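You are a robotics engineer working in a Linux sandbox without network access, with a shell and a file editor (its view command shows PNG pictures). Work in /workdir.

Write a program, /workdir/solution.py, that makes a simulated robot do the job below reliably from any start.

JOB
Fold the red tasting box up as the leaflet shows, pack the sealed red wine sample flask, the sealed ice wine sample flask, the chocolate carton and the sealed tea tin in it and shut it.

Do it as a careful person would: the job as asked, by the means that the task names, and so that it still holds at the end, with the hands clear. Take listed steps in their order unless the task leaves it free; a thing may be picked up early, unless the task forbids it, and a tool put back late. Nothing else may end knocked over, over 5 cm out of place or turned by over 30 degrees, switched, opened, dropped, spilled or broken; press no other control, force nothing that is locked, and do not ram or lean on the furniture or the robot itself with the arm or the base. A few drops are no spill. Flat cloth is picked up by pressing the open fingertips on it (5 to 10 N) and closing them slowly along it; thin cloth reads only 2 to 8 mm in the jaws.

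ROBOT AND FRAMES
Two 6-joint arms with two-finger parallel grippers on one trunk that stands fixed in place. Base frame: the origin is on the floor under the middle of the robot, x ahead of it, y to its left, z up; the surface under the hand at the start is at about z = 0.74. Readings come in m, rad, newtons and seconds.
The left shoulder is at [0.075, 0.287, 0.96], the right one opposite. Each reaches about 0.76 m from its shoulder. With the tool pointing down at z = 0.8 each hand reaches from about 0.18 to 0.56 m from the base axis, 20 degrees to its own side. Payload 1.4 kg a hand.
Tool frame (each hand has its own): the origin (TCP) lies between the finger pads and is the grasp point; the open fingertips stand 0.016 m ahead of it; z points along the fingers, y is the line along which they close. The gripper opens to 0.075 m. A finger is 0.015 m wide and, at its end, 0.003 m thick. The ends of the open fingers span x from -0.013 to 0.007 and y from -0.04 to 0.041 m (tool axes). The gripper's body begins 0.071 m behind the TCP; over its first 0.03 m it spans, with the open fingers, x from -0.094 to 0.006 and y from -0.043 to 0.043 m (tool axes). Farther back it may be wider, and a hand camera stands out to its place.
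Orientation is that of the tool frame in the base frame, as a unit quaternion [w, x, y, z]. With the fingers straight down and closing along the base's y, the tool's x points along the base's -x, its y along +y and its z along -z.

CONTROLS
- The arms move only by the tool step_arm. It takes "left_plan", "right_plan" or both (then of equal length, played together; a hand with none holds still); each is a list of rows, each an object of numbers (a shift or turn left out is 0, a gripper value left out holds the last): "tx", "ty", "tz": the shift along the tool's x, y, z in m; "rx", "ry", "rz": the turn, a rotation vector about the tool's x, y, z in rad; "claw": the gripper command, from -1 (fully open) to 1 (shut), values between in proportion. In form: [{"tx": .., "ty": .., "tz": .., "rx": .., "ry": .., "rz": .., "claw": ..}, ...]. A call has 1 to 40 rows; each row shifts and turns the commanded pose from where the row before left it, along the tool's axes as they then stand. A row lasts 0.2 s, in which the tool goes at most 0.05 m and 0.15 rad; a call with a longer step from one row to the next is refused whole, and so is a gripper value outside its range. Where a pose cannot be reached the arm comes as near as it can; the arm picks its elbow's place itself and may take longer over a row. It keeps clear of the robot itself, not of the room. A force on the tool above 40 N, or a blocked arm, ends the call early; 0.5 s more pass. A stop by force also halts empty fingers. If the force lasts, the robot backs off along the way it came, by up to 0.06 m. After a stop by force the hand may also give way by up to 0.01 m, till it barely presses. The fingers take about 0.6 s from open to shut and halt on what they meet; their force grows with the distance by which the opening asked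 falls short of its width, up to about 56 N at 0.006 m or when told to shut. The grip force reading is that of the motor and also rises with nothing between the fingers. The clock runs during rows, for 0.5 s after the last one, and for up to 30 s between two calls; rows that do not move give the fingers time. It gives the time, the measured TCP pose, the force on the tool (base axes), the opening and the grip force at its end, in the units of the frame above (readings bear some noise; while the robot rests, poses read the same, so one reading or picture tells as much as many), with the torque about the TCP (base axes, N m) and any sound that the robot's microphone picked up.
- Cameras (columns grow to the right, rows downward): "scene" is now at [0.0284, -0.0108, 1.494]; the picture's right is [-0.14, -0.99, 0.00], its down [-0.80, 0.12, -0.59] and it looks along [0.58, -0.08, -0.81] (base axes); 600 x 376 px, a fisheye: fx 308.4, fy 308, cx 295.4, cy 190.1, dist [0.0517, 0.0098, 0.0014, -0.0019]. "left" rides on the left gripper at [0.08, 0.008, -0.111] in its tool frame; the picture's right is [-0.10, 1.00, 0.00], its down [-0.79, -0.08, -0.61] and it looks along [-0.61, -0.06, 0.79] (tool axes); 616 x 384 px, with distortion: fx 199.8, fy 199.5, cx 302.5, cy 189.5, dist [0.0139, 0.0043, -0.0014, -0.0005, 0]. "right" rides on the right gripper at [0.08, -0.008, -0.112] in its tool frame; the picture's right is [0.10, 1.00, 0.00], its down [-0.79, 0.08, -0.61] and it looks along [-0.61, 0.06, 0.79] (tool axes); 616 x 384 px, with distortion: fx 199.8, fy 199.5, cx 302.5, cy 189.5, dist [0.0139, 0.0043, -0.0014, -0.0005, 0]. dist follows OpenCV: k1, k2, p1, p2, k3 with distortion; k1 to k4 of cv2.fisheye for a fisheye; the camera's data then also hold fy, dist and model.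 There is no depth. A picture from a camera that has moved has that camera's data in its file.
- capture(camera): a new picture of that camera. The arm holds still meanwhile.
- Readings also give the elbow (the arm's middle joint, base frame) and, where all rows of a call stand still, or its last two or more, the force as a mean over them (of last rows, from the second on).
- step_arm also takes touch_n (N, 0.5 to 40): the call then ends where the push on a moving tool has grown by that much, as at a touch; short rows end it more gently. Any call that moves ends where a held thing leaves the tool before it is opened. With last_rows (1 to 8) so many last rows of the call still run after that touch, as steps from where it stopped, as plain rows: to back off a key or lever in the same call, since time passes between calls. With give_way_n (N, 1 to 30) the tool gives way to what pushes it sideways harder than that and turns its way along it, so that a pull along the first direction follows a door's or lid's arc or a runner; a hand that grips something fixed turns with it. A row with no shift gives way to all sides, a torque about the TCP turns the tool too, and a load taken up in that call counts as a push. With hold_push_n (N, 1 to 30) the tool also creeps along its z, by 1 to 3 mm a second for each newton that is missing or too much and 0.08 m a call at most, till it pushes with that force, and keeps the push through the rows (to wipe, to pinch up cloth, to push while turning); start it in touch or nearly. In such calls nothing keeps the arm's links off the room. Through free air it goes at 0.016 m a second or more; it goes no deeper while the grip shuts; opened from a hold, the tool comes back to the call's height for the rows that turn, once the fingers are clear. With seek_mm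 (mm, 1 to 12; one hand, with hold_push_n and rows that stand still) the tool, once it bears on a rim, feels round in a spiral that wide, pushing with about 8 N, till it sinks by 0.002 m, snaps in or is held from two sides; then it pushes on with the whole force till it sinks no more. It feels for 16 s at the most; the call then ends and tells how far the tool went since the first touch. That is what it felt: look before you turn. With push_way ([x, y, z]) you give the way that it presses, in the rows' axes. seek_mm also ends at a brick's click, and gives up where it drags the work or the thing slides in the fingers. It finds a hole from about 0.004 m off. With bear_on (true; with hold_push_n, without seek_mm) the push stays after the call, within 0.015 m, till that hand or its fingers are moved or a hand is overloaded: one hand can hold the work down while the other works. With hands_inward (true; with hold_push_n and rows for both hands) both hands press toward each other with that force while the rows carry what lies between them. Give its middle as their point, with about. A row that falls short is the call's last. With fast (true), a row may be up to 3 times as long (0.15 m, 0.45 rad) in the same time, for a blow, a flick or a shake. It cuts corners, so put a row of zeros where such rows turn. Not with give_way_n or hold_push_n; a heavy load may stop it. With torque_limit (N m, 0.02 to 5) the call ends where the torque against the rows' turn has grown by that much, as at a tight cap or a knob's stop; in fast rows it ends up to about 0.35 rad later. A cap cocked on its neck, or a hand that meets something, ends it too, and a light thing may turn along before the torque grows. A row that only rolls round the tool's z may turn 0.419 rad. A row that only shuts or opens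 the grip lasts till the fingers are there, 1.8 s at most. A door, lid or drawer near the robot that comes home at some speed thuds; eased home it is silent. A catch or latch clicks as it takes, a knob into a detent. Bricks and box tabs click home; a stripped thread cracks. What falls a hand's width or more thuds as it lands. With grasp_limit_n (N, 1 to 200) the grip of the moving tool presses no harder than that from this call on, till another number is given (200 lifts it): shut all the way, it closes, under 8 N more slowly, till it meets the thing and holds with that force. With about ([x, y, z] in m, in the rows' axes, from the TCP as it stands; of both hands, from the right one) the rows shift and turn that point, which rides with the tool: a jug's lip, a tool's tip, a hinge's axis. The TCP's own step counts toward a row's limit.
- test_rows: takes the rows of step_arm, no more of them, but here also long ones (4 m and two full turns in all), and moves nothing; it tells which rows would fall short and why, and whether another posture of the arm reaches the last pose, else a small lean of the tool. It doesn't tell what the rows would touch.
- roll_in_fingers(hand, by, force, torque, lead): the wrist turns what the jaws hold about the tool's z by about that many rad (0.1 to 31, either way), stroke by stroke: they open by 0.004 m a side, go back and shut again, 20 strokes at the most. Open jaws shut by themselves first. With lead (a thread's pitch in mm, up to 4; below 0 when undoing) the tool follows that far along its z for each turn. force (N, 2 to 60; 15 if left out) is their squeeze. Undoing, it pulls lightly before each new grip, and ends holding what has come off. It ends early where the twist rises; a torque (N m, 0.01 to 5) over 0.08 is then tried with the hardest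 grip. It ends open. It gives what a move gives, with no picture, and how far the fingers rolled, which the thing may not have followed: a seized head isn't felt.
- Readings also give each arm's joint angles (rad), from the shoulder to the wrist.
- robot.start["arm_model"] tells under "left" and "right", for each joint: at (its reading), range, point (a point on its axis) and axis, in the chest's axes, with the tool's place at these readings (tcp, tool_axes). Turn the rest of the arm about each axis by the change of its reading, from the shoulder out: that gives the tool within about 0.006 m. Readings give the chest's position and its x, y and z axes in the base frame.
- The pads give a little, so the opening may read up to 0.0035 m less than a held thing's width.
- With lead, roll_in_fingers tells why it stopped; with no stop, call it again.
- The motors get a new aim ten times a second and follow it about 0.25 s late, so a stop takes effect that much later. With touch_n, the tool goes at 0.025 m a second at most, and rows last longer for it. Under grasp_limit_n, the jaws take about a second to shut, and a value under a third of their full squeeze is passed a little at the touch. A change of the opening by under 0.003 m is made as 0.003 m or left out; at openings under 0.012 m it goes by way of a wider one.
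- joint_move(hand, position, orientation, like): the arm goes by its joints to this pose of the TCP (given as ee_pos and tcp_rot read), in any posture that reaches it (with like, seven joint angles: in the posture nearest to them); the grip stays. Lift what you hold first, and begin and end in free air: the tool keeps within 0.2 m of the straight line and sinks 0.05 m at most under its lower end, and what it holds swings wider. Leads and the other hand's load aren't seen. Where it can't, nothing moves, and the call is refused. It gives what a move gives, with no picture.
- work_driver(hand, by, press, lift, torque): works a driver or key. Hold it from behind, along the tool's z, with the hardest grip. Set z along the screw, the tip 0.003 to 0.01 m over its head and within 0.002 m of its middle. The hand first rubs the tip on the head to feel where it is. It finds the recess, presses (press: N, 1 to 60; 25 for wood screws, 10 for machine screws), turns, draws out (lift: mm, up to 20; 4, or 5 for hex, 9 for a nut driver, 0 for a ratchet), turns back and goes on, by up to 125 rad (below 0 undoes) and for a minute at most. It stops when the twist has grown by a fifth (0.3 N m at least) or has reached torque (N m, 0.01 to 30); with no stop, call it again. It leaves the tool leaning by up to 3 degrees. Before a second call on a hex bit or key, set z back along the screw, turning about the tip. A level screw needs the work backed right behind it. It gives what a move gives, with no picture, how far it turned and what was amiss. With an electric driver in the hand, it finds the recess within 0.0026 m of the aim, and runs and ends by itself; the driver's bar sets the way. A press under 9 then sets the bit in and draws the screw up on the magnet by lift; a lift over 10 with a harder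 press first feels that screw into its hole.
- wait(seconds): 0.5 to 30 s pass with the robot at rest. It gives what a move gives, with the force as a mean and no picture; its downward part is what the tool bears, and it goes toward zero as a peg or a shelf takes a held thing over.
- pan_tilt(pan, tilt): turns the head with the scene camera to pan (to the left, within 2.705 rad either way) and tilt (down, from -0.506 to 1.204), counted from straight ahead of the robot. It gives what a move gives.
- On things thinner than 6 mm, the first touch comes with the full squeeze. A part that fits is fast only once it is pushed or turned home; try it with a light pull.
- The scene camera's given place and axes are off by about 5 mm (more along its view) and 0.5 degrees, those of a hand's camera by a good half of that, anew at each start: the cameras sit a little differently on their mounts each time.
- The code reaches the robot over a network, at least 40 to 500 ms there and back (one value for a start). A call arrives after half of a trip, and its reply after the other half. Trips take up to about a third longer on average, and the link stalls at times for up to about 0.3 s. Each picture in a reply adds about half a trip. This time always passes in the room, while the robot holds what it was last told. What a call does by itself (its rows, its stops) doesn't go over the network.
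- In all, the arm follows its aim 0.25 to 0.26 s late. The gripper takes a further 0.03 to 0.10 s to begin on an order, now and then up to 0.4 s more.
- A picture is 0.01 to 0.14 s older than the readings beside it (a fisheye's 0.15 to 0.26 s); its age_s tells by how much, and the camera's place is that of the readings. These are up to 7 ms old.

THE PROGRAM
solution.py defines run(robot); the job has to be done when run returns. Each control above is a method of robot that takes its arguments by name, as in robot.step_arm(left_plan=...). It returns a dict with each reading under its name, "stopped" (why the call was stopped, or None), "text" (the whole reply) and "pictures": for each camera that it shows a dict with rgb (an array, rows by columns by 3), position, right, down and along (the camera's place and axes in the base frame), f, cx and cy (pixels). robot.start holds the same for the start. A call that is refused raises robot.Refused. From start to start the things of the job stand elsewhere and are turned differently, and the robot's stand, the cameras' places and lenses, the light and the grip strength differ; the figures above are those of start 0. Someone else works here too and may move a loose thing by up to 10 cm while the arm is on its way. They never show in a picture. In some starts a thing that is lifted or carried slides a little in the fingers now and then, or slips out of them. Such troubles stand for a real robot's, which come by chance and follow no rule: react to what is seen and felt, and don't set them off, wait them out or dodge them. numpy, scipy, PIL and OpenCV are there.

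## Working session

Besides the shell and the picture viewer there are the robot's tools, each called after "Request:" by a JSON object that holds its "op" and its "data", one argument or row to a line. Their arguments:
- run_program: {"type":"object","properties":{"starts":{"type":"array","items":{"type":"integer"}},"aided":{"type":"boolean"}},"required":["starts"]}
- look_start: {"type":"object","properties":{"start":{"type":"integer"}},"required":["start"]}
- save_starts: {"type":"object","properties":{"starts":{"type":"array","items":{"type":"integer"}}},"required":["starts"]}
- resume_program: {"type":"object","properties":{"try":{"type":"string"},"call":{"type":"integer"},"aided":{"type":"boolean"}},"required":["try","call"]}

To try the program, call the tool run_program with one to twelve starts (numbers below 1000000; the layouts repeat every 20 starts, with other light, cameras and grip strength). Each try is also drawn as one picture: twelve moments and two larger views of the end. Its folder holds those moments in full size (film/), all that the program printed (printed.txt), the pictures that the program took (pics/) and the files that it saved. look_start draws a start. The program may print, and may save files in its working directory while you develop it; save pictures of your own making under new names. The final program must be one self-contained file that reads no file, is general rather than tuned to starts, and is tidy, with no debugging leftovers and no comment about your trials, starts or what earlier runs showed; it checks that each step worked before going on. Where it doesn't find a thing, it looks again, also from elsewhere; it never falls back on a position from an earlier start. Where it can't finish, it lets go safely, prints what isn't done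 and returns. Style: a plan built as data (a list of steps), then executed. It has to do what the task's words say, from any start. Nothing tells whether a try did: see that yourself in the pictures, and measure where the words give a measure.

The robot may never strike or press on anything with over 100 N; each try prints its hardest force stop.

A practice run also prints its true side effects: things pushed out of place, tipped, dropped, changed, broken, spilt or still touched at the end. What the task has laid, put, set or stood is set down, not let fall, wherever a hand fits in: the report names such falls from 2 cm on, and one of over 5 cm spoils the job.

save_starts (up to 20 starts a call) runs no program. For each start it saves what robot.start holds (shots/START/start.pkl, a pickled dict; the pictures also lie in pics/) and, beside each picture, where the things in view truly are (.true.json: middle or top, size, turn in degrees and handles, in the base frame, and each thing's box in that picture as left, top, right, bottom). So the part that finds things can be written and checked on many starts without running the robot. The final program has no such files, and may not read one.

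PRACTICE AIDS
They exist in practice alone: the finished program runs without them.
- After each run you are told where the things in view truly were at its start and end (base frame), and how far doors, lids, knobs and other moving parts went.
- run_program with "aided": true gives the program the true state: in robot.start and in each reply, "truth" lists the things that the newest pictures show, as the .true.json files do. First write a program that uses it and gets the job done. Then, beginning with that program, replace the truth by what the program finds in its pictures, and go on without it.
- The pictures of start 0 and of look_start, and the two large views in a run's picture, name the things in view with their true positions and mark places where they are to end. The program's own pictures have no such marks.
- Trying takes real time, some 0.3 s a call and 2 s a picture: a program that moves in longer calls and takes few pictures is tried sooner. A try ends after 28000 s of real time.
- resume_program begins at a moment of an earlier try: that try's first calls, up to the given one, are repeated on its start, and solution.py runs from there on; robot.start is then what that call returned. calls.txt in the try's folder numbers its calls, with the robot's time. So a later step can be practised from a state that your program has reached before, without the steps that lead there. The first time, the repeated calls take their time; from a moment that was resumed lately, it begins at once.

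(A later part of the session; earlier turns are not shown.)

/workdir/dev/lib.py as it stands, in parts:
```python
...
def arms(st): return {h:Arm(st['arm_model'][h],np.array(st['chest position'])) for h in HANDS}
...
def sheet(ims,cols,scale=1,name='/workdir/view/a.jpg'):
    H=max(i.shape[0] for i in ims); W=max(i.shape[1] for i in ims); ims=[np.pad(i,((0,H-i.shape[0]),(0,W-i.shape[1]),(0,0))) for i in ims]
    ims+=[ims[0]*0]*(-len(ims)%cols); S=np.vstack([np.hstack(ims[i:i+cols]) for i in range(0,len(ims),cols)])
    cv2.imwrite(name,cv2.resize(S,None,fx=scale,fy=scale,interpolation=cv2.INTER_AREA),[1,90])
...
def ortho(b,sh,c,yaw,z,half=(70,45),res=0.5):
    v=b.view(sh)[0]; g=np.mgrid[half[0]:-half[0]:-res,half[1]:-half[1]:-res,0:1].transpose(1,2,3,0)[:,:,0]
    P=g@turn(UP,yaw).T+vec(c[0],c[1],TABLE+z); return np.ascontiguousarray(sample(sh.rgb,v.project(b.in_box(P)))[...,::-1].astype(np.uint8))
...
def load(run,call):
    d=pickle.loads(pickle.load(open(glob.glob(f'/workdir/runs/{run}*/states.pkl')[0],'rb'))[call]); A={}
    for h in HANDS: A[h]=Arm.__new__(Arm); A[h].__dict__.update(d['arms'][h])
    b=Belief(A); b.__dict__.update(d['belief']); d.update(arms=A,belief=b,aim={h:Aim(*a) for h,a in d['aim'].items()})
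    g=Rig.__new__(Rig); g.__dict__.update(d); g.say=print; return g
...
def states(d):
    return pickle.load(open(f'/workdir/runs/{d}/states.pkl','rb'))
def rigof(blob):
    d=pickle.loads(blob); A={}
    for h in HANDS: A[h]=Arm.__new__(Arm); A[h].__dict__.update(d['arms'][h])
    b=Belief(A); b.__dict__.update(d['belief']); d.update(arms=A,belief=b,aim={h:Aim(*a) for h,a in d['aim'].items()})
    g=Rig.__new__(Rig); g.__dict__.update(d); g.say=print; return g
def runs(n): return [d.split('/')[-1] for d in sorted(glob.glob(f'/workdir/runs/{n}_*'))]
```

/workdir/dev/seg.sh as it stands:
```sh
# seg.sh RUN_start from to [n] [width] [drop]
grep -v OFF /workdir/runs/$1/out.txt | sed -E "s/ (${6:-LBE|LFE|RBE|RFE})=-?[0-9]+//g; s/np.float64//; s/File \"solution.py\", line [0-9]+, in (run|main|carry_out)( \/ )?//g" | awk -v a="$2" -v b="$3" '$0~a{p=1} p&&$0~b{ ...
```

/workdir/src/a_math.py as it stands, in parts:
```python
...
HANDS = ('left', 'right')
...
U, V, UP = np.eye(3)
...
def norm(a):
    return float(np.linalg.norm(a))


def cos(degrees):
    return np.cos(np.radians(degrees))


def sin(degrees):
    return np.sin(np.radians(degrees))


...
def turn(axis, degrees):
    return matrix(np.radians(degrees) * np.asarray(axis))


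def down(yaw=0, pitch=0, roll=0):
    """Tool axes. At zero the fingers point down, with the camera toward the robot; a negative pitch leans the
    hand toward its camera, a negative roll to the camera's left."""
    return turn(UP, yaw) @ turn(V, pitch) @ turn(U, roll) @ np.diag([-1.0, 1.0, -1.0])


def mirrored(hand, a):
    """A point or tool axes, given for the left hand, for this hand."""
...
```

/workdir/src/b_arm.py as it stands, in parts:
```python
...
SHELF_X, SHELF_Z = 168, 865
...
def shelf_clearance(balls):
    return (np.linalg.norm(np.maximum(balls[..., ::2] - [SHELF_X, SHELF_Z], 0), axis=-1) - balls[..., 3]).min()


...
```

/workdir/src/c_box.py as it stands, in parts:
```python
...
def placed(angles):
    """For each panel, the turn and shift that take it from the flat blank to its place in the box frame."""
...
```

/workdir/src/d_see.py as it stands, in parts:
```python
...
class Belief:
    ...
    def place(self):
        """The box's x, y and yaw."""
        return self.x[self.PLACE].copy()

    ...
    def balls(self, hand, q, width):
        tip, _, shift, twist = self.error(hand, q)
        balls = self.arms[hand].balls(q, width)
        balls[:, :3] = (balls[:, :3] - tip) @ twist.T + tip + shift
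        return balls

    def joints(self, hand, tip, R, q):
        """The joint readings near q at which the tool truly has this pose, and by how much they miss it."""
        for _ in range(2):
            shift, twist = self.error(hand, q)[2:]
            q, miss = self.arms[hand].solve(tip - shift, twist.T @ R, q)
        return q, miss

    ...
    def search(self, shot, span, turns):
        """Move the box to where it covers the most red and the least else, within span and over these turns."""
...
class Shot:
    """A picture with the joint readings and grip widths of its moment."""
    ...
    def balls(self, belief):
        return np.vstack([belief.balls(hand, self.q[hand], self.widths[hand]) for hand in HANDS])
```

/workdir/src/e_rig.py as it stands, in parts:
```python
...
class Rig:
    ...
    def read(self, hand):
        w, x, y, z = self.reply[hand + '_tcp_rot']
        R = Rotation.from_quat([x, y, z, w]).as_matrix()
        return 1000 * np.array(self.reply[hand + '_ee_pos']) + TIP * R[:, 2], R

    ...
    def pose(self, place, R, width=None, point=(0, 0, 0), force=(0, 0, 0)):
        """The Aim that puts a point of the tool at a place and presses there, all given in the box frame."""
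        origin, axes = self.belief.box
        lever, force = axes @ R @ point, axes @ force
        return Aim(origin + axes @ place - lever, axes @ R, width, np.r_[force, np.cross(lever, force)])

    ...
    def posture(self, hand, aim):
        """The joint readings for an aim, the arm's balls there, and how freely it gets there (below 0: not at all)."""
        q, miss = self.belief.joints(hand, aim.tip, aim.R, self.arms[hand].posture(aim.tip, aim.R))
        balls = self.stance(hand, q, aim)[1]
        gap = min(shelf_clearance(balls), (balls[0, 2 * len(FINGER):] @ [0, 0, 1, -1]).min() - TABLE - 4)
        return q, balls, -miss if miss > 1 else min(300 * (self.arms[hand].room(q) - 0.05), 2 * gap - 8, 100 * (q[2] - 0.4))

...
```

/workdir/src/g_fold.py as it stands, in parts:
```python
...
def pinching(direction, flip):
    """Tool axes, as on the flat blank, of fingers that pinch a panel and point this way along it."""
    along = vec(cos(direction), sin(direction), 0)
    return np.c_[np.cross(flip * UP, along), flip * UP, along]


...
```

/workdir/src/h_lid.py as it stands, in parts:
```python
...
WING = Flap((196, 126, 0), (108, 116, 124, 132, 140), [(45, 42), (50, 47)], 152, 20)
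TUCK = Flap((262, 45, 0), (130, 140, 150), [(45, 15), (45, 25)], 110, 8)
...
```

```bash
cd /workdir && for d in runs/048_* runs/049_*; do echo "${d##*/} $(grep -B1 'spread the sides' $d/out.txt | head -1 | grep -oE 'est.*\|' | grep -oE ' (BW|L|T)=[0-9]+' | tr -d '\n') => $(grep 'drawn' $d/out.txt | head -2| grep -oE 'est.*\|' | grep -oE ' (BW|L)=[0-9]+| B[0-9]+' | tr -d '\n') $(grep -m1 ' follow ' $d/out.txt | cut -d' ' -f4-6) $(grep END $d/out.txt | grep -oE ' (BW|L)=[0-9]+| B[0-9]+' | tr -d '\n')"; done
```

```text
048_start0  BW=40 L=21 T=63 =>  BW=91 L=48 B342 -39,8,115 e 5,-2,-1  BW=91 L=88 B334 BW=90 L=92
048_start1  BW=40 L=27 T=65 =>  BW=91 L=49 B341 -39,8,115 e 4,-2,-1  BW=89 L=90 B330 BW=88 L=92
048_start14  =>   
048_start2  BW=39 L=25 T=64 =>  BW=91 L=47 B342 -40,10,116 e 3,0,1  BW=91 L=88 B334 BW=90 L=92
048_start3  BW=38 L=21 T=65 =>  BW=91 L=47 B341 -40,9,116 e 4,-1,1  BW=88 L=90 B329 BW=88 L=91 B330
048_start4  =>   
048_start6  BW=40 L=25 T=65 =>  BW=91 L=46 B346 -38,7,117 e 6,-3,2  BW=91 L=88 B338 BW=90 L=93
048_start7  BW=40 L=16 T=67 =>  BW=92 L=47 B346 -41,10,116 e 3,0,0  BW=89 L=91 B336 BW=88 L=94
049_start25  BW=34 L=33 T=60 =>  BW=89 L=50 B338 -38,7,115 e 6,-3,-1  BW=89 L=90 B330 BW=88 L=94
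049_start28  BW=33 L=35 T=62 =>  BW=86 L=56 B321 -21,5,126 e 23,-5,11  BW=91 L=88 B311 BW=90 L=92
049_start29  BW=34 L=29 T=63 =>  BW=86 L=54 B340 -41,11,116 e 3,1,1  BW=91 L=88 B329 BW=90 L=92
049_start30  BW=31 L=36 T=61 =>  BW=76 L=51 B330 -24,5,125 e 19,-5,9 
049_start31  BW=36 L=34 T=60 =>  BW=91 L=50 B343 -43,9,116 e 1,-1,1  BW=89 L=90 B338 BW=88 L=93 B333
049_start32  =>   
049_start33  BW=32 L=37 T=59 =>  BW=86 L=56 B346 BW=88 L=56 B346 -40,10,116 e 3,0,0 
049_start35  BW=34 L=34 T=60 =>  BW=86 L=56 B345 -41,9,114 e 3,-1,-1  BW=88 L=90 B335 BW=88 L=94
049_start36  BW=33 L=34 T=62 =>  BW=87 L=55 B349 -41,11,115 e 3,1,0  BW=91 L=89 B339 BW=90 L=92
049_start37  =>   
049_start38  BW=35 L=35 T=63 =>  BW=78 L=49 B329 -25,5,123 e 18,-5,8  BW=91 L=87 B311 BW=90 L=93
049_start39  BW=32 L=33 T=61 =>  BW=90 L=52 B345 -42,11,114 e 2,1,-1  BW=89 L=90 B336 BW=88 L=92 B333
```

```bash
cd /workdir; cat > dev/t11.py <<'EOF'
exec(open('/workdir/dev/lib.py').read())
for d in runs('048')+runs('049'):
    S=states(d); rig=rigof(S[347 if d=='049_start33' else max(S)]); b=rig.belief
    if d!='049_start33': b.x[60:63]=345,0,0
    other='right'; s=1
    def backing(u, z, force=0,yaw=-97,pitch=-38):
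        R = turn(V, 16 - z / 7) @ mirrored(other, down(yaw, pitch))
        return rig.pose((u, (18 - 0.7 * z) * s, z), R, 0, force=-force * UP)
    P=[rig.posture(other,backing(*a)) for a in ((130,100),(110,30),(84,10),(62,2,8))]
    print(d[4:],b.place.round(),[round(p[2]) for p in P],P[1][0])
print(rig.arms['right'].limits.T)
EOF
python3 dev/t11.py
```

```text
start0 [345.   0.   0.] [93, 78, 56, 38] [ 0.46  1.    1.18  0.83  0.84 -1.11]
start1 [345.   0.   0.] [33, 28, 30, 32] [ 0.46  1.11  0.97  1.07  0.87 -1.16]
start14 [345.   0.   0.] [89, 72, 56, 38] [ 0.48  1.02  1.12  0.83  0.88 -1.09]
start2 [345.   0.   0.] [89, 72, 56, 38] [ 0.46  1.03  1.12  0.91  0.84 -1.13]
start3 [345.   0.   0.] [89, 73, 56, 38] [ 0.47  1.03  1.13  0.89  0.88 -1.15]
start4 [345.   0.   0.] [95, 79, 56, 38] [ 0.48  1.    1.19  0.79  0.86 -1.16]
start6 [345.   0.   0.] [93, 78, 56, 38] [ 0.49  1.    1.18  0.84  0.88 -1.1 ]
start7 [345.   0.   0.] [89, 73, 56, 38] [ 0.47  1.03  1.13  0.9   0.88 -1.16]
start25 [345.   0.   0.] [79, 60, 56, 38] [ 0.47  1.1   1.    1.01  0.89 -1.2 ]
start28 [345.   0.   0.] [89, 73, 56, 38] [ 0.48  1.03  1.13  0.88  0.85 -1.12]
start29 [345.   0.   0.] [92, 77, 56, 38] [ 0.48  1.01  1.17  0.84  0.87 -1.13]
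start30 [345.   0.   0.] [93, 78, 56, 38] [ 0.47  1.    1.18  0.82  0.84 -1.08]
start31 [345.   0.   0.] [91, 76, 56, 38] [ 0.46  1.01  1.16  0.87  0.82 -1.11]
start32 [345.   0.   0.] [81, 70, 56, 38] [ 0.46  1.04  1.1   0.92  0.86 -1.1 ]
start33 [346.  -5.  -2.] [4, -7, -6, -3] [ 0.42  1.09  1.03  1.04  0.84 -1.09]
start35 [345.   0.   0.] [87, 70, 56, 38] [ 0.47  1.04  1.1   0.92  0.87 -1.18]
start36 [345.   0.   0.] [55, 50, 51, 38] [ 0.45  1.07  1.06  0.97  0.83 -1.11]
start37 [345.   0.   0.] [86, 70, 56, 38] [ 0.49  1.05  1.1   0.92  0.9  -1.15]
start38 [345.   0.   0.] [70, 67, 56, 38] [ 0.46  1.06  1.08  0.95  0.86 -1.12]
start39 [345.   0.   0.] [90, 76, 56, 38] [ 0.46  1.01  1.16  0.88  0.85 -1.1 ]
[[-2.58 -1.54  0.03 -1.54  0.03 -2.06]
 [ 3.02  2.06  3.05  1.54  3.11  2.06]]
```

```bash
cd /workdir && sh dev/seg.sh 049_start32 "roll the inner" "FAILED" 30 170; sh dev/seg.sh 049_start30 "roll the inner" "press the" 30 170;  sh dev/seg.sh 049_start31 "roll the inner" "press the" 30 170
```

```text
== #161 roll the inner wall over the ears 
#163 roll_front r 11,-111,28 e -1,-1,-1 F 1,0,0 w24 | FW=38 LS=83 RS=83 B380,0,741,0,0
#164 pinch r 9,-106,28 e -3,0,-2 F -2,-2,0 w1 | FW=38 LS=83 RS=89 B380,-2,741,0,0
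#165 roll_front r 11,-98,27 e -1,7,-3 F -1,-3,5 w1 | FW=38 LS=83 RS=90 B382,5,741,0,0
#167 roll_front l -59,25,29 e -6,-1,1 F -2,3,4 w32 | FW=89 IW=45 LS=90 RS=90 WT=100 B381,6,741,0,0
#168 roll_front l -55,30,2 e -2,4,-2 F -1,0,11 w26 | FW=89 IW=62 LS=90 RS=90 WT=100 B381,6,741,0,0
#169 !! [('stopped in row 5 (left hand)', 'the held thing left the tool; the commanded pose is now the measured one')]
#170 go l -59,27,5 e 0,1,-3 F 2,-1,-2 w15 r 9,-100,27 e -1,9,-3 F -4,-3,8 w1 | FW=89 IW=94 LS=89 RS=90 WT=79 B382,7,741,0,0
#170 roll_front l -59,27,5 e 0,1,-3 F 2,-1,-2 w15 | FW=89 IW=94 LS=89 RS=90 WT=79 B382,7,741,0,0
#171 roll_front l -66,31,7 e -3,5,-1 F -2,2,-1 w6 | FW=90 IW=106 LS=89 RS=91 WT=74 B377,12,743,1,1
#173 roll_front l -65,25,71 e -2,-1,-4 F 2,-2,-1 w26 r 7,-103,62 e -5,3,-8 F 0,0,0 w20 | FW=88 IW=84 LS=88 RS=88 WT=72 B367,9,791,2,11
#174 !! [('stopped in row 14 (right hand)', 'the arm was blocked; the commanded pose is now the measured one')]
#174 MISHAP a move was cut short (stopped in row 14 (right hand): the arm was blocked; the commanded pose is now the measured one)
#175 let_go l -39,32,131 e -2,11,-6 F 0,1,0 w32 r 51,-72,102 e -11,1,0 F 1,1,-1 w15 | FW=52 IW=60 LS=85 RS=85 WT=51 B382,37,751,36,5
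#177 pinned l -38,20,133 e -1,-1,-4 F 0,-1,0 w32 r 58,-70,100 e -4,2,-2 F -2,-1,0 w15 | FW=52 IW=60 LS=85 RS=85 WT=51 B382,37,751,36,5
#179 REVISED FW 90->60 WT 90->66 IW 90->66
== #158 roll the inner wall over the ears 
#160 roll_front r 12,-113,47 e 0,0,18 F 1,-2,10 w24 | FW=38 LS=83 RS=92 B382,-100,741,0,0
#161 pinch r 13,-103,50 e 1,3,20 F 0,0,11 w0 | FW=38 LS=83 RS=91 B382,-100,741,0,0
#161 MISHAP the fingers have missed the card
#162 let_go l -163,28,78 e -2,2,-7 F 1,0,0 w14 r 9,-103,81 e -4,0,-4 F -4,-1,-1 w14 | FW=38 LS=83 RS=83 B384,-100,741,0,0
#164 pinned l -162,27,80 e -1,1,-5 F 0,-1,-1 w14 r 9,-103,81 e -4,-1,-4 F 0,0,0 w14 | FW=38 LS=83 RS=83 B384,-100,741,0,0
#166 [inner wall,right side] t=341 est FW=39 LS=83 RS=83 B382,-104,0 | true FW=38 RS=83 B384,-100,741,0,0
#170 [inner wall,right side] t=347 est FW=37 IW=3 LS=83 RS=83 B382,-104,0 | true FW=38 LS=83 RS=83 B384,-100,741,0,0
== #170 roll the inner wall over the ears 1
#172 roll_front r 12,-111,30 e 0,-2,0 F 1,-1,1 w24 | FW=38 LS=83 RS=83 B384,-100,741,0,0
#173 pinch r 11,-107,29 e -1,-1,-1 F -1,0,0 w1 | FW=38 LS=83 RS=89 B384,-102,741,0,0
#174 roll_front r 10,-98,28 e -2,7,-2 F -2,-2,5 w1 | FW=38 LS=83 RS=90 B383,-95,741,0,0
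#176 roll_front l -57,25,29 e -4,-1,0 F 0,0,3 w32 | FW=90 IW=38 LS=91 RS=90 WT=103 B383,-94,741,-1,0
#177 roll_front l -53,30,2 e 0,4,-2 F 0,-2,13 w26 | FW=90 IW=56 LS=91 RS=90 WT=102 B383,-94,741,0,0
#178 !! [('stopped in row 4 (left hand)', 'the held thing left the tool; the commanded pose is now the measured one')]
#179 go l -59,28,5 e 0,2,-3 F 0,-1,1 w14 r 11,-101,28 e -1,8,-2 F 0,-2,7 w1 | FW=89 IW=92 LS=89 RS=90 WT=80 B384,-94,741,0,0
#179 roll_front l -59,28,5 e 0,2,-3 F 0,-1,1 w14 | FW=89 IW=92 LS=89 RS=90 WT=80 B384,-94,741,0,0
#180 roll_front l -64,30,7 e -1,4,-1 F 0,0,-2 w6 | FW=90 IW=104 LS=89 RS=91 WT=77 B382,-92,743,0,1
#182 roll_front l -65,27,70 e -2,1,-5 F 2,-3,0 w26 r 9,-107,62 e -3,-1,-7 F 1,0,-2 w20 | FW=90 IW=99 LS=89 RS=91 WT=80 B382,-92,741,1,0
#186 [inner wall,right side] t=381 est FW=89 IW=93 LS=90 RS=91 WT=90 B381,-96,0 | true FW=90 IW=99 LS=89 RS=91 WT=80 B382,-92,741,1,0
== #197 roll the inner wall over the ears 
#199 roll_front r 13,-110,29 e 1,0,-1 F 0,0,1 w24 | FW=38 LS=84 RS=82 B372,2,741,0,0
#200 pinch r 10,-106,28 e -2,0,-2 F -1,-1,0 w1 | FW=38 LS=84 RS=89 B373,1,741,0,0
#201 roll_front r 13,-95,27 e 1,10,-3 F -2,-4,6 w1 | FW=38 LS=84 RS=90 B376,11,741,-1,0
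#203 roll_front l -58,25,28 e -5,-1,-1 F 0,2,3 w32 | FW=90 IW=43 LS=91 RS=90 WT=103 B376,11,741,-1,0
#204 roll_front l -54,29,4 e -1,3,0 F -1,0,13 w26 | FW=90 IW=58 LS=91 RS=90 WT=102 B376,11,741,-1,0
#205 roll_front l -57,27,5 e 2,1,-3 F 0,0,2 w14 | FW=89 IW=91 LS=89 RS=90 WT=80 B377,11,741,-1,0
#206 roll_front l -65,28,7 e -2,2,-1 F -1,2,1 w6 | FW=90 IW=104 LS=89 RS=91 WT=76 B374,14,745,0,2
#208 roll_front l -66,26,70 e -3,0,-5 F 0,-2,0 w26 r 9,-106,65 e -3,0,-5 F 0,-1,-1 w20 | FW=90 IW=99 LS=89 RS=91 WT=80 B373,14,741,0,0
#212 [inner wall,right side] t=417 est FW=89 IW=93 LS=89 RS=91 WT=91 B379,11,0 | true FW=90 IW=99 LS=89 RS=91 WT=80 B373,14,741,0,0
```

```bash
cd /workdir && cat > dev/t11.py <<'EOF'
exec(open('/workdir/dev/lib.py').read())
L=[]
for d in runs('048')+runs('049'):
    S=states(d); rig=rigof(S[max(S)]); L.append([rig.arms[h].limits for h in HANDS])
L=np.array(L); print(L.min(0)[...,0],L.max(0)[...,0],L.min(0)[...,1],L.max(0)[...,1],sep='\n')
rig=rigof(states('049_start33')[347]); other='right'; s=1
def backing(u, z, force=0,yaw=-97,pitch=-38):
    R = turn(V, 16 - z / 7) @ mirrored(other, down(yaw, pitch))
    return rig.pose((u, (18 - 0.7 * z) * s, z), R, 0, force=-force * UP)
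a=backing(110,30); q,balls,free=rig.posture(other,a)
print(q,free,rig.belief.joints(other,a.tip,a.R,q),shelf_clearance(balls[0]),shelf_clearance(balls[1]),rig.bias[other])
d=np.linalg.norm(np.maximum(balls[1][:, ::2] - [SHELF_X, SHELF_Z], 0), axis=-1) - balls[1][:, 3]; print(d.argmin(),len(d),balls[1][d.argmin()])
EOF
python3 dev/t11.py; for n in 25 28 29 33 35; do sh dev/seg.sh 049_start$n "press the tabs" "back wall up" 30 100 'LBE|LFE|RBE|RFE|LS|RS|FW' | grep -oE 'click|w[0-9]+ \|| (IW|WT)=[0-9]+' | tr '\n' ' '; echo; done
```

```text
[[-2.58 -1.54  0.03 -1.54  0.03 -2.06]
 [-2.58 -1.54  0.03 -1.54  0.03 -2.06]]
[[-2.58 -1.54  0.03 -1.54  0.03 -2.06]
 [-2.58 -1.54  0.03 -1.54  0.03 -2.06]]
[[3.02 2.06 3.05 1.54 3.11 2.06]
 [3.02 2.06 3.05 1.54 3.11 2.06]]
[[3.02 2.06 3.05 1.54 3.11 2.06]
 [3.02 2.06 3.05 1.54 3.11 2.06]]
[ 0.42  1.09  1.03  1.04  0.84 -1.09] -6.982810655446656 (array([ 0.42,  1.09,  1.03,  1.04,  0.84, -1.09]), 0.0022183719662500424) 0.5085946722766721 55.09999999999991 [-0.    0.02 -0.01  0.01 -0.   -0.  ]
115 121 [  78.07 -292.13  960.1    40.  ]
w0 |  IW=100  WT=80 w6 |  IW=99  WT=81 click click w0 |  IW=92  WT=89 w24 |  IW=86  WT=93 w24 |  IW=86  WT=94 
w0 |  IW=105  WT=74 w6 |  IW=107  WT=73 click click w0 |  IW=92  WT=88 w24 |  IW=88  WT=91 w24 |  IW=88  WT=92 
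w0 |  IW=99  WT=80 w6 |  IW=99  WT=81 click click w0 |  IW=92  WT=89 w24 |  IW=88  WT=92 w24 |  IW=87  WT=92 
w0 |  IW=100  WT=80 w6 |  IW=100  WT=81 click click w0 |  IW=92  WT=89 w24 |  IW=85  WT=94 w24 |  IW=85  WT=94 
w0 |  IW=97  WT=82 w6 |  IW=98  WT=83 click click w0 |  IW=92  WT=89 w24 |  IW=86  WT=93 w24 |  IW=85  WT=94 
```

```bash
cd /workdir && D='LBE|LFE|RBE|RFE|FW|IW|LS|RS|WT'; sh dev/seg.sh 049_start29 "pack the ice" "bring the" 80 110 $D | grep -vE "shift_seen|pinned|let_go|\[\]"; echo; sh dev/seg.sh 049_start31 "pack the tea" "bring the" 80 110 $D | grep -vE "shift_seen|pinned|let_go|\[\]" | head -18; for d in runs/04[89]_*; do grep ^items $d/out.txt | sed -n 4p; done
```

```text
== #221 pack the ice wine flask 
sight ice  scene [125. 193.] 0.0 0.77 0.31
way ((0.0), -25) 10
way ((0.0), -25) 10
sight ice  left [123. 192.] 3.0 0.89 0.49
sight ice  left [123. 192.] 3.0 0.86 0.39
sight ice  left [124. 192.] 3.0 0.82 0.05
#231 pick_up l 124,191,7 e 1,-1,0 F -1,1,0 w40 | BW=36 B352,-40,741,2,0
sight ice  left [ 2. 18.] 186.73264519726365 0.74 0.19
#234 carry l 5,18,62 e -6,2,-4 F -1,3,0 w40 | BW=36 B352,-40,741,2,0
#237 carry l 12,16,10 e 1,0,1 F 0,0,-1 w40 | BW=35 B352,-40,741,2,0
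#238 carry l 15,15,84 e 3,-1,-1 F -1,2,-2 w48 | BW=35 B352,-40,741,2,0
sight ice  left [14. 17.] 181.23264519726365 0.85 -0.56
#239 [ice wine flask] t=547 est BW=35 B350,-40,2 | true BW=35 B352,-40,741,2,0
== #239 pack the ice wine flask 1
sight ice  scene [12. 18.] 3.0 0.73 1.04
way ((3.0), -5) 15
way ((3.0), -5) 15
sight ice  left [12. 16.] 0.0 0.82 1.06
sight ice  left [11. 15.] 0.0 0.82 0.8
sight ice  left [10. 15.] 0.0 0.8 0.78
#250 pick_up l 15,11,12 e 4,-4,5 F -1,1,6 w40 | BW=34 B352,-40,741,2,0
sight ice  left [-8. 19.] 179.70449066106687 0.63 -0.56
#253 carry l 2,17,49 e -1,1,-17 F -2,3,-1 w40 | BW=34 B352,-40,741,2,0
#256 carry l 4,16,13 e 1,0,4 F 0,0,0 w40 | BW=34 B352,-40,741,2,0
#257 carry l 3,16,85 e 1,0,0 F 1,0,-1 w48 | BW=34 B352,-40,741,2,0
sight ice  left [-4. 16.] 182.70449066106687 0.81 -0.86
#258 [ice wine flask] t=582 est BW=35 B348,-42,1 | true BW=34 B352,-40,741,2,0
items red 1,66,11,179 ice 6,16,11,2 cho 65,-252,9,76 tea -126,-300,10,-78
== #258 pack the chocolate carton 
sight choc scene [  66. -253.] 78.0 0.76 
way ((78.0), 0) 5
way ((78.0), 0) 5
sight choc right [  67. -250.] 78.0 0.66 
sight choc right [  67. -250.] 78.0 0.73 
sight choc right [  67. -250.] 78.0 0.65 
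#267 pick_up r 65,-250,5 e -2,0,-2 F 1,0,0 w45 | BW=34 B352,-40,741,2,0
sight choc right [-17. -51.] -88.5637215757898 0.77 
#270 carry r -18,-51,65 e 1,1,-1 F -1,-1,2 w45 | BW=34 B352,-40,741,2,0
#273 carry r -20,-52,8 e -1,0,-1 F -1,-1,0 w45 | BW=34 B352,-40,741,2,0
#274 carry r -21,-54,82 e -2,-2,-3 F 0,0,-1 w53 | BW=34 B350,-41,741,1,0
sight choc right [-19. -51.] -90.0637215757898 0.63 
#275 [chocolate carton] t=615 est BW=35 B347,-40,1 | true BW=34 B350,-41,741,1,0
items red 1,67,11,180 ice 6,16,11,2 cho -19,-51,11,90 tea -118,-301,10,-77
== #275 pack the tea tin 
sight tea  scene [-117. -305.] 0.0 0.8 
way ((60.0), 0) 4
way ((60.0), 0) 4
sight tea  right [-118. -299.] 0.0 0.79 
sight tea  right [-118. -298.] 0.0 0.8 
sight tea  right [-117. -298.] 0.0 0.81 
#284 pick_up r -119,-297,6 e -2,1,-1 F 0,-1,0 w49 | BW=34 B350,-41,741,1,0
sight tea  right [ 36. -47.] 0.0 0.78 
#287 carry r 34,-46,68 e 1,-2,2 F 0,0,0 w49 | BW=34 B350,-41,741,1,0
#289 carry r 30,-45,18 e -3,-1,9 F 0,-1,5 w49 | BW=34 B350,-41,741,1,0
#289 MISHAP the tea tin does not go down
items red 1,67,11,180 ice 6,16,11,2 cho -21,-52,11,91 tea -122,-297,10,-77

== #285 pack the tea tin 
sight tea  scene [ 101. -252.] 0.0 0.81 
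way ((0.0), -20) 14
way ((0.0), -20) 14
sight tea  right [  98. -248.] 0.0 0.75 
sight tea  right [  97. -248.] 0.0 0.73 
sight tea  right [  98. -248.] 0.0 0.68 
#294 pick_up r 95,-247,5 e -2,1,-2 F 0,-1,1 w49 | BW=36 B339,13,741,0,0
sight tea  right [ 38. -47.] 0.0 0.67 
#297 carry r 29,-43,64 e 1,1,-2 F 2,1,1 w49 | BW=36 B339,13,741,0,0
#300 carry r 28,-43,14 e 0,1,6 F -1,-1,5 w49 | BW=36 B339,13,741,0,0
#301 carry r 24,-46,82 e -4,-2,-3 F 1,0,0 w58 | BW=36 B339,13,741,0,0
sight tea  right [ 41. -43.] 0.0 0.71 
#302 [tea tin] t=584 est BW=35 B342,11,-1 | true BW=36 B339,13,741,0,0
== #302 pack the tea tin 1
sight tea  scene [ 35. -46.] 0.0 0.8 
items red 3,65,11,1 ice 2,16,11,0 cho -18,-52,11,-89 tea 31,-44,21,188
items red 3,63,11,1 ice 3,14,11,1 cho -20,-52,11,90 tea 31,-47,12,135
items red -3,71,11,3 ice -2,17,11,181 cho -19,-52,11,91 tea 32,-44,12,-30
items red -2,64,21,272 ice -1,15,11,0 cho -20,-52,11,90 tea 35,-47,12,116
items red 1,69,11,1 ice -2,14,11,1 cho -20,-52,11,90 tea 31,-46,12,237
items red -2,66,11,2 ice 0,15,11,180 cho -20,-51,11,270 tea 31,-46,12,223
items red 7,66,11,176 ice 8,16,11,0 cho -19,-51,11,-90 tea 31,-46,12,112
items red 0,64,11,0 ice 1,15,11,1 cho -18,-49,11,90 tea 33,-47,12,214
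items red 5,65,11,-2 ice 0,14,11,0 cho -19,-51,11,90 tea 29,-45,12,18
items red 5,65,11,1 ice 3,16,11,0 cho -20,-53,11,-90 tea 32,-45,12,136
items red 1,67,11,180 ice 6,16,11,2 cho -21,-52,11,91 tea -122,-297,10,-77
items red 0,68,11,1 ice -2,17,11,180 cho -19,-49,11,90 tea 32,-45,12,243
items red 3,65,11,1 ice 2,16,11,0 cho -18,-52,11,-89 tea 31,-44,21,188
items red 2,66,11,-1 ice 3,16,11,1 cho -19,-50,11,91 tea 33,-47,12,153
items red 0,64,11,0 ice 1,15,11,180 cho -19,-52,11,90 tea 33,-46,12,242
items red 1,73,11,181 ice 3,16,11,0 cho -19,-51,11,-90 tea 34,-45,12,105
items red 1,67,11,0 ice -1,17,11,1 cho -19,-50,11,91 tea 29,-46,12,26
items red 0,64,11,1 ice 3,14,11,1 cho -19,-50,11,-89 tea 34,-44,12,145
```

```bash
cd /workdir && D='LBE|LFE|RBE|RFE|FW|IW|LS|RS|WT'; sh dev/seg.sh 048_start2 "pack the red" "pack the ice" 80 110 $D | grep -vE "pinned|let_go|\[\]"; sh dev/seg.sh 049_start37 "choose where" "left back ear" 80 130 | grep -E "^==|course|aside|sight red|way|MISH|hold|\] t="| head -32;  sh dev/seg.sh 049_start37 "pack the red" "flask 1" 80 110 $D | head -8; sed -n 40,124p src/d_things.py
```

```text
== #186 pack the red wine flask 
sight red  scene [-48. 211.] 3.0 0.68 1.8
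way ((3.0), 0) 8
sight red  left [-49. 211.] 1.5 0.57 2.87
#191 shift_seen_from l -49,210,35 e 0,0,0 F 0,0,0 w62 | BW=35 B345,-25,741,-2,0
sight red  left [-49. 211.] 3.0 0.61 3.02
#193 shift_seen_from l -50,211,6 e -1,1,-1 F -1,0,1 w62 | BW=35 B345,-25,741,-2,0
sight red  left [-48. 211.] 3.0 0.61 2.74
#195 pick_up l -51,211,5 e -1,0,-2 F 1,1,2 w40 | BW=35 B345,-25,741,-2,0
sight red  left [ 9. 70.] 181.30556183398807 0.65 -1.47
#198 carry l -14,68,57 e -2,3,-9 F 3,-2,-1 w40 | BW=35 B345,-25,741,-2,0
#201 carry l -10,63,14 e 2,-2,5 F 0,0,1 w40 | BW=35 B345,-25,741,-2,0
#202 carry l -11,64,87 e 0,-1,2 F -2,1,-1 w48 | BW=35 B345,-25,741,-2,0
sight red  left [-10.  63.] 179.80556183398807 0.6 -1.91
#203 [red wine flask] t=435 est BW=34 B346,-27,-2 | true BW=35 B345,-25,741,-2,0
items red 1,62,11,0 ice 152,203,9,-14 cho -55,-235,9,60 tea 101,-332,10,118
== #30 choose where to fold the box 
course [276.  65.   6.] [318.  33.   3.] [360.   0.   0.] cost 0.4 gaps [ 39.  54.  75.  88. 109.] 15
== #30 set the tea tin aside 
#32 [] t=45 est  B276,65,6 | true  B275,65,741,6,0
aside [ 300. -240.    0.] 18
way ((60.0), 5) 15
== #46 fold the right side up 
hold [30. 38.  2.] [ 0.54  0.55 -0.64] [-0.2  -0.65 -0.73] 29
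#55 [prise] t=85 est RS=3 B275,64,6 | true RS=4 B276,64,741,6,0
#60 [prise] t=94 est RS=26 B275,64,6 | true RS=26 B276,64,741,6,0
#67 [right side] t=114 est RS=83 B274,67,6 | true RS=82 B274,66,741,6,0
== #67 slide the box into place 
#75 [slid] t=127 est RS=83 B361,3,1 | true RS=82 B358,-1,741,1,0
== #75 find the samples again 
#77 [] t=131 est RS=83 B359,0,1 | true RS=82 B358,-1,741,1,0
sight red  scene [-107.  292.] -4.5 0.69 2.16
== #77 fold the left side up 
hold [  5. -38.   2.] [-0.53 -0.63 -0.57] [ 0.37  0.44 -0.82] 33
#86 [prise] t=149 est LS=17 RS=83 B358,0,1 | true LS=21 RS=82 B359,-1,741,1,0
#93 [left side] t=167 est LS=82 RS=83 B357,-3,1 | true LS=82 RS=82 B357,-2,741,1,0
== #222 pack the red wine flask 
#224 [] t=463 est BW=35 B348,6,2 | true B346,6,741,3,0
sight red  scene [-86. 288.] -4.5 0.69 2.09
way ((-4.5), 10) 0
#226 [] t=467 est BW=35 B347,6,2 | true B346,6,741,3,0
sight red  scene [-85. 288.] -4.5 0.69 2.1
aside [320.  255.   -4.5] 21
way ((-4.5), 10) 14
    """The colours that a shot has at points of the base frame, and which of these it shows."""
    view, points = belief.view(shot)[0], belief.in_box(points)
    return sample(shot.rgb, view.project(points)), view.shows(points, belief.in_box(shot.balls(belief)))


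def away_from(outline, points):
    """How far points lie outside a convex outline that is given by its bounds."""
    normals, offsets = outline
    return (points[..., :2] @ normals.T - offsets).max(-1)


def survey_table(belief, shot):
    """The bounds of the table's top, and of what the leaflet takes up or hides of it."""
    def largest_patch(mask, least):
        mask = cv2.morphologyEx((mask & shown).astype(np.uint8), cv2.MORPH_OPEN, np.ones((least, least)))
        _, labels, stats, _ = cv2.connectedComponentsWithStats(mask)
        areas = np.r_[0, stats[1:, cv2.CC_STAT_AREA]]
        if areas.max() < 600:
            raise Failed('the table and the leaflet are not to be made out')
        return bounds(points[labels == areas.argmax()])

    points = vec(550, -100, TABLE) + square(600, 4)
    rgb, shown = seen_at(belief, shot, points)
    card = is_card(rgb)
    wood = np.median(rgb[shown & ~card & (np.abs(belief.in_box(points) - 50 * U) < 230).all(-1)], 0)
    red, green, blue = np.moveaxis(rgb, -1, 0) + 1
    pale = blue / red > min(wood[2] / wood[0] + 0.25, 0.85)
    top = card | ((red > 0.75 * wood[0]) & (red - blue > 0.5 * (wood[0] - wood[2])))
    return largest_patch(top, 9), largest_patch(pale & (green > 0.75 * wood[1]) & (points[..., 0] > 500), 2)


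def match_item(belief, shot, item, top, span, cell, yaws):
    """The score, x, y and yaw of the best match for a sample, within span of a point at the height of its top."""
    points = top + square(span + 66, cell)
    rgb, shown = seen_at(belief, shot, points)
    if not item.flask:
        rgb[(rgb[..., 1] < 0.42 * rgb[..., 0]) & (rgb[..., 0] > 20)] = LIT_CARD
    maps = tints(rgb)
    shown &= (away_from(belief.leaflet, points) > 30) & (away_from(belief.table, points) < 45)
    shown = (shown & ((maps['green'] < 1.3) | (rgb[..., 1] < 60) | ('green' in item.looks))).astype(np.float32)
    on_table = away_from(belief.table, top + square(span, cell)) < 12
    origin, axes = belief.box
    eye, patch, best = origin + axes @ belief.view(shot)[0].eye - top, square(66, cell), (0, *top[:2], 0)
    for yaw in yaws:
        R = turn(UP, yaw)
        body = np.min([outside(item, (patch + (patch - eye) * depth / eye[2]) @ R)
                       for depth in np.linspace(2 * item.flask, item.height - 2 * item.flask, 3)], 0)
        inside = ramp(body, cell / 2, -cell / 2)
        label = ramp((np.abs(patch @ R)[..., :2] - [22.5, 15.5]).max(-1), cell / 2, -cell / 2) * item.flask
        parts = [inside - label, ramp(body, 9, 7) - inside] + [label] * item.flask

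        def sums(image):
            return np.array([cv2.matchTemplate(image * shown, part / part.sum(), cv2.TM_CCORR) for part in parts])

        visible, score = np.maximum(sums(1), 0.05), 0
        for tint, ranks in item.looks.items():
            means, squares = sums(maps[tint]) / visible, sums(maps[tint] ** 2) / visible
            spread = np.sqrt(np.maximum(squares.mean(0) - means.mean(0) ** 2, 0) + 1)
            score = score + np.tensordot((ranks - np.mean(ranks)) / np.std(ranks), means, 1) / spread
        score *= on_table * ramp(visible.min(0), 0.3, 0.6) / len(parts) / len(item.looks)
        _, score, _, (column, row) = cv2.minMaxLoc(score)
        best = max(best, (score, *(top[:2] + cell * (vec(row, column) - span // cell)), yaw))
    return best


def cap_evidence(belief, shot, item, spot, lift):
    """Above 0 if a flask's cap seems to be at the end that its yaw points to, since that differs more from its flanks."""
    patch = np.mgrid[44:58:2, -5:6:2, 0:1].reshape(3, -1).T
    contrast = []
    for yaw in (spot[2], spot[2] + 180):
        points = (patch + V * vec(0, 16, -16)[:, None, None]) @ turn(UP, yaw).T
        middle, *flanks = np.log(seen_at(belief, shot, points + vec(*spot[:2], TABLE + lift + item.height / 2))[0] + 10)
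        contrast.append(np.min([np.abs(middle - flank).mean() + 3 * (middle - flank).std(-1).mean() for flank in flanks]))
    return contrast[0] - contrast[1]


def find_item(belief, shot, item, near, span, lift=0, yaws=ALL_YAWS):
    """The x, y and yaw of a sample's body and how sure that is, if the shot shows it within span of a place."""
    top = vec(*near[:2], TABLE + lift + item.height)
    is_round = item.length == item.width
    _, *top[:2], yaw = match_item(belief, shot, item, top, span, 3, [0] if is_round else yaws)
    score, *spot = match_item(belief, shot, item, top, 9, 1, [0] if is_round else yaw + np.arange(-12, 13, 1.5))
    return vec(*spot), score
```

```bash
cd /workdir && D='LBE|LFE|RBE|RFE|FW|IW|LS|RS|WT'; sh dev/seg.sh 048_start2 "pack the ice" "pack the cho" 80 110 $D | grep -E "carry|sight|way" | tail -7; echo; sh dev/seg.sh 049_start37 "pack the red" "flask 2" 80 110 $D | sed -n 9,36p
```

```text
sight ice  left [13. 16.] 0.0 0.82 0.58
sight ice  left [12. 16.] 0.0 0.83 0.57
sight ice  left [ 2. 22.] 182.8963068619299 0.75 -0.67
#236 carry l -11,19,47 e -2,3,-19 F 1,-1,-1 w40 | BW=32 B345,-25,741,-2,0
#239 carry l -8,15,11 e 0,-1,3 F -3,3,1 w40 | BW=32 B345,-25,741,-2,0
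#240 carry l -8,15,87 e 0,-1,2 F 1,0,0 w48 | BW=32 B345,-25,741,-2,0
sight ice  left [-11.  16.] 178.8963068619299 0.76 -0.95

sight red  left [-85. 289.] -6.0 0.6 2.68
#229 shift_seen_from l -86,291,35 e -1,2,0 F 0,0,2 w62 | BW=36 B346,6,741,3,0
sight red  left [-123.  248.] 52.5 0.33 0.05
#230 MISHAP the red wine flask has moved
#231 let_go l -86,292,81 e 0,1,-4 F 0,0,-1 w75 r -63,-432,180 e 1,1,-3 F 0,0,0 w14 | BW=36 B346,6,741,3,0
#233 pinned l -86,292,82 e 0,1,-3 F -1,0,-1 w75 r -64,-432,181 e 0,0,-2 F 2,0,-1 w14 | BW=36 B346,6,741,3,0
#235 [] t=482 est BW=35 B347,6,2 | true B346,6,741,3,0
== #235 pack the red wine flask 1
#237 [] t=484 est BW=35 B348,6,2 | true B346,6,741,3,0
sight red  scene [105. 283.] 27.0 0.24 0.24
sight red  left [ -14. -104.] 1.5 0.28 0.19
sight red  left [-129.  237.] 57.0 0.28 0.03
sight red  left [115. 295.] 108.0 0.27 0.03
sight red  left [ 75. -89.] 84.0 0.28 -0.07
sight red  left [109. 293.] -1.5 0.33 0.34
#247 MISHAP the red wine flask is nowhere to be seen
#248 let_go l 52,399,143 e 1,1,-2 F -1,-1,0 w75 r -64,-432,185 e 1,0,-1 F 0,0,1 w28 | BW=36 B346,6,741,3,0
#250 pinned l 52,399,143 e 1,1,-2 F 0,-1,0 w75 r -65,-433,185 e 1,0,-1 F 0,0,0 w28 | BW=36 B346,6,741,3,0
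#252 [] t=511 est BW=35 B347,6,2 | true B346,6,741,3,0
```

```bash
cd /workdir && cat > dev/t11.py <<'EOF'
exec(open('/workdir/dev/lib.py').read())
ims=[]
for d in runs('048')+runs('049'):
    T=open(f'runs/{d}/out.txt').read()
    m=re.search(r'items .* ice [-\d]+,[-\d]+,[-\d]+,([-\d]+)',T)
    if not m: continue
    seg=T[T.index('pack the ice'):]; c=int(re.search(r'#(\d+) pick_up',seg)[1]); seg=seg[:seg.index('pick_up')]
    E=[float(e)*np.sign(cos(float(y)-int(m[1]))) for y,sc,e in re.findall(r'sight ice .*\] ([-\d.]+) ([-\d.]+) ([-\d.]+)',seg)]
    print(d[9:],np.round(E,1),end='; ')
    g=rigof(states(d)[c]); L=[l for l in pickle.load(open(f'runs/{d}/log.pkl','rb')) if l['call']<c and l['shot'][0]=='left'][-3]
    sp=g.spots['ice wine flask']; ims.append(ortho(g.belief,Shot(*L['shot']),sp,sp[2],10,(70,32),0.7))
sheet(ims,9)
EOF
python3 dev/t11.py
```

```text
0 [0.3 0.3 0.4 0.4]; 1 [0.4 0.7 0.6 0.8]; 2 [ 0.2  0.4  0.2 -0.1]; 3 [0.2 0.4 0.1 0. ]; 4 [0.4 0.7 0.6 0.6]; 6 [0.2 0.3 0.4 0.1]; 7 [0.2 0.4 0.3 0.5]; 25 [0.4 0.3 0.3 0.4]; 28 [0.1 0.5 0.4 0.4]; 29 [0.3 0.5 0.4 0. ]; 30 [0.4 0.8 0.7 0.5]; 31 [0.2 0.3 0.4 0.4]; 33 [0.2 0.6 0.6 0.6]; 35 [0.4 1.  0.8 0.8]; 36 [ 0.3  0.4  0.2 -0. ]; 38 [0.2 0.4 0.5 0.5]; 39 [0.2 0.3 0.6 0. ]; 
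```

```bash
cd /workdir && cat > dev/t11.py <<'EOF'
exec(open('/workdir/dev/lib.py').read())
for d in runs('048')[1:6:2]:
    S=states(d); rig=rigof(S[max(S)]); b=rig.belief; b.x[60:63]=340,0,0
    def grip(way, back, lid, angle, width=0, away=0, sink=0):
        places = placed({'back wall': back, 'lid': lid, name: angle}); R, shift = places[name]
        return rig.pose(R @ mirrored(hand, flap.spot) + shift - sink * sin(angle) * places['lid'][0][:, 2], R @ pinching(-s * way, -s), width, away * UP)
    def reaches(*stage): return rig.posture(hand, grip(*stage))[2] > 0
    hand,name,flap,s='right','right wing',WING,-1
    print(d[4:],'wing',[[next((a for a in range(87, 20, -3) if reaches(way, a, l, 92)), 0) for l in (25,35,42)] for way in (116,132,140)])
    hand,name,flap,s='right','tuck',TUCK,-1
    print('   tuck',[[next((a for a in range(87, 20, -3) if reaches(way, a, l, t)), 0) for l,t in ((22,48),(30,50),(30,65))] for way in (130,140,150)])
EOF
python3 dev/t11.py
```

```text
start1 wing [[84, 75, 69], [87, 87, 81], [87, 84, 84]]
   tuck [[87, 84, 72], [87, 87, 75], [87, 87, 75]]
start2 wing [[84, 72, 66], [87, 87, 81], [87, 84, 81]]
   tuck [[87, 84, 69], [87, 84, 72], [87, 87, 75]]
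start4 wing [[81, 72, 66], [87, 84, 81], [87, 81, 78]]
   tuck [[87, 81, 69], [87, 84, 69], [87, 87, 72]]
```

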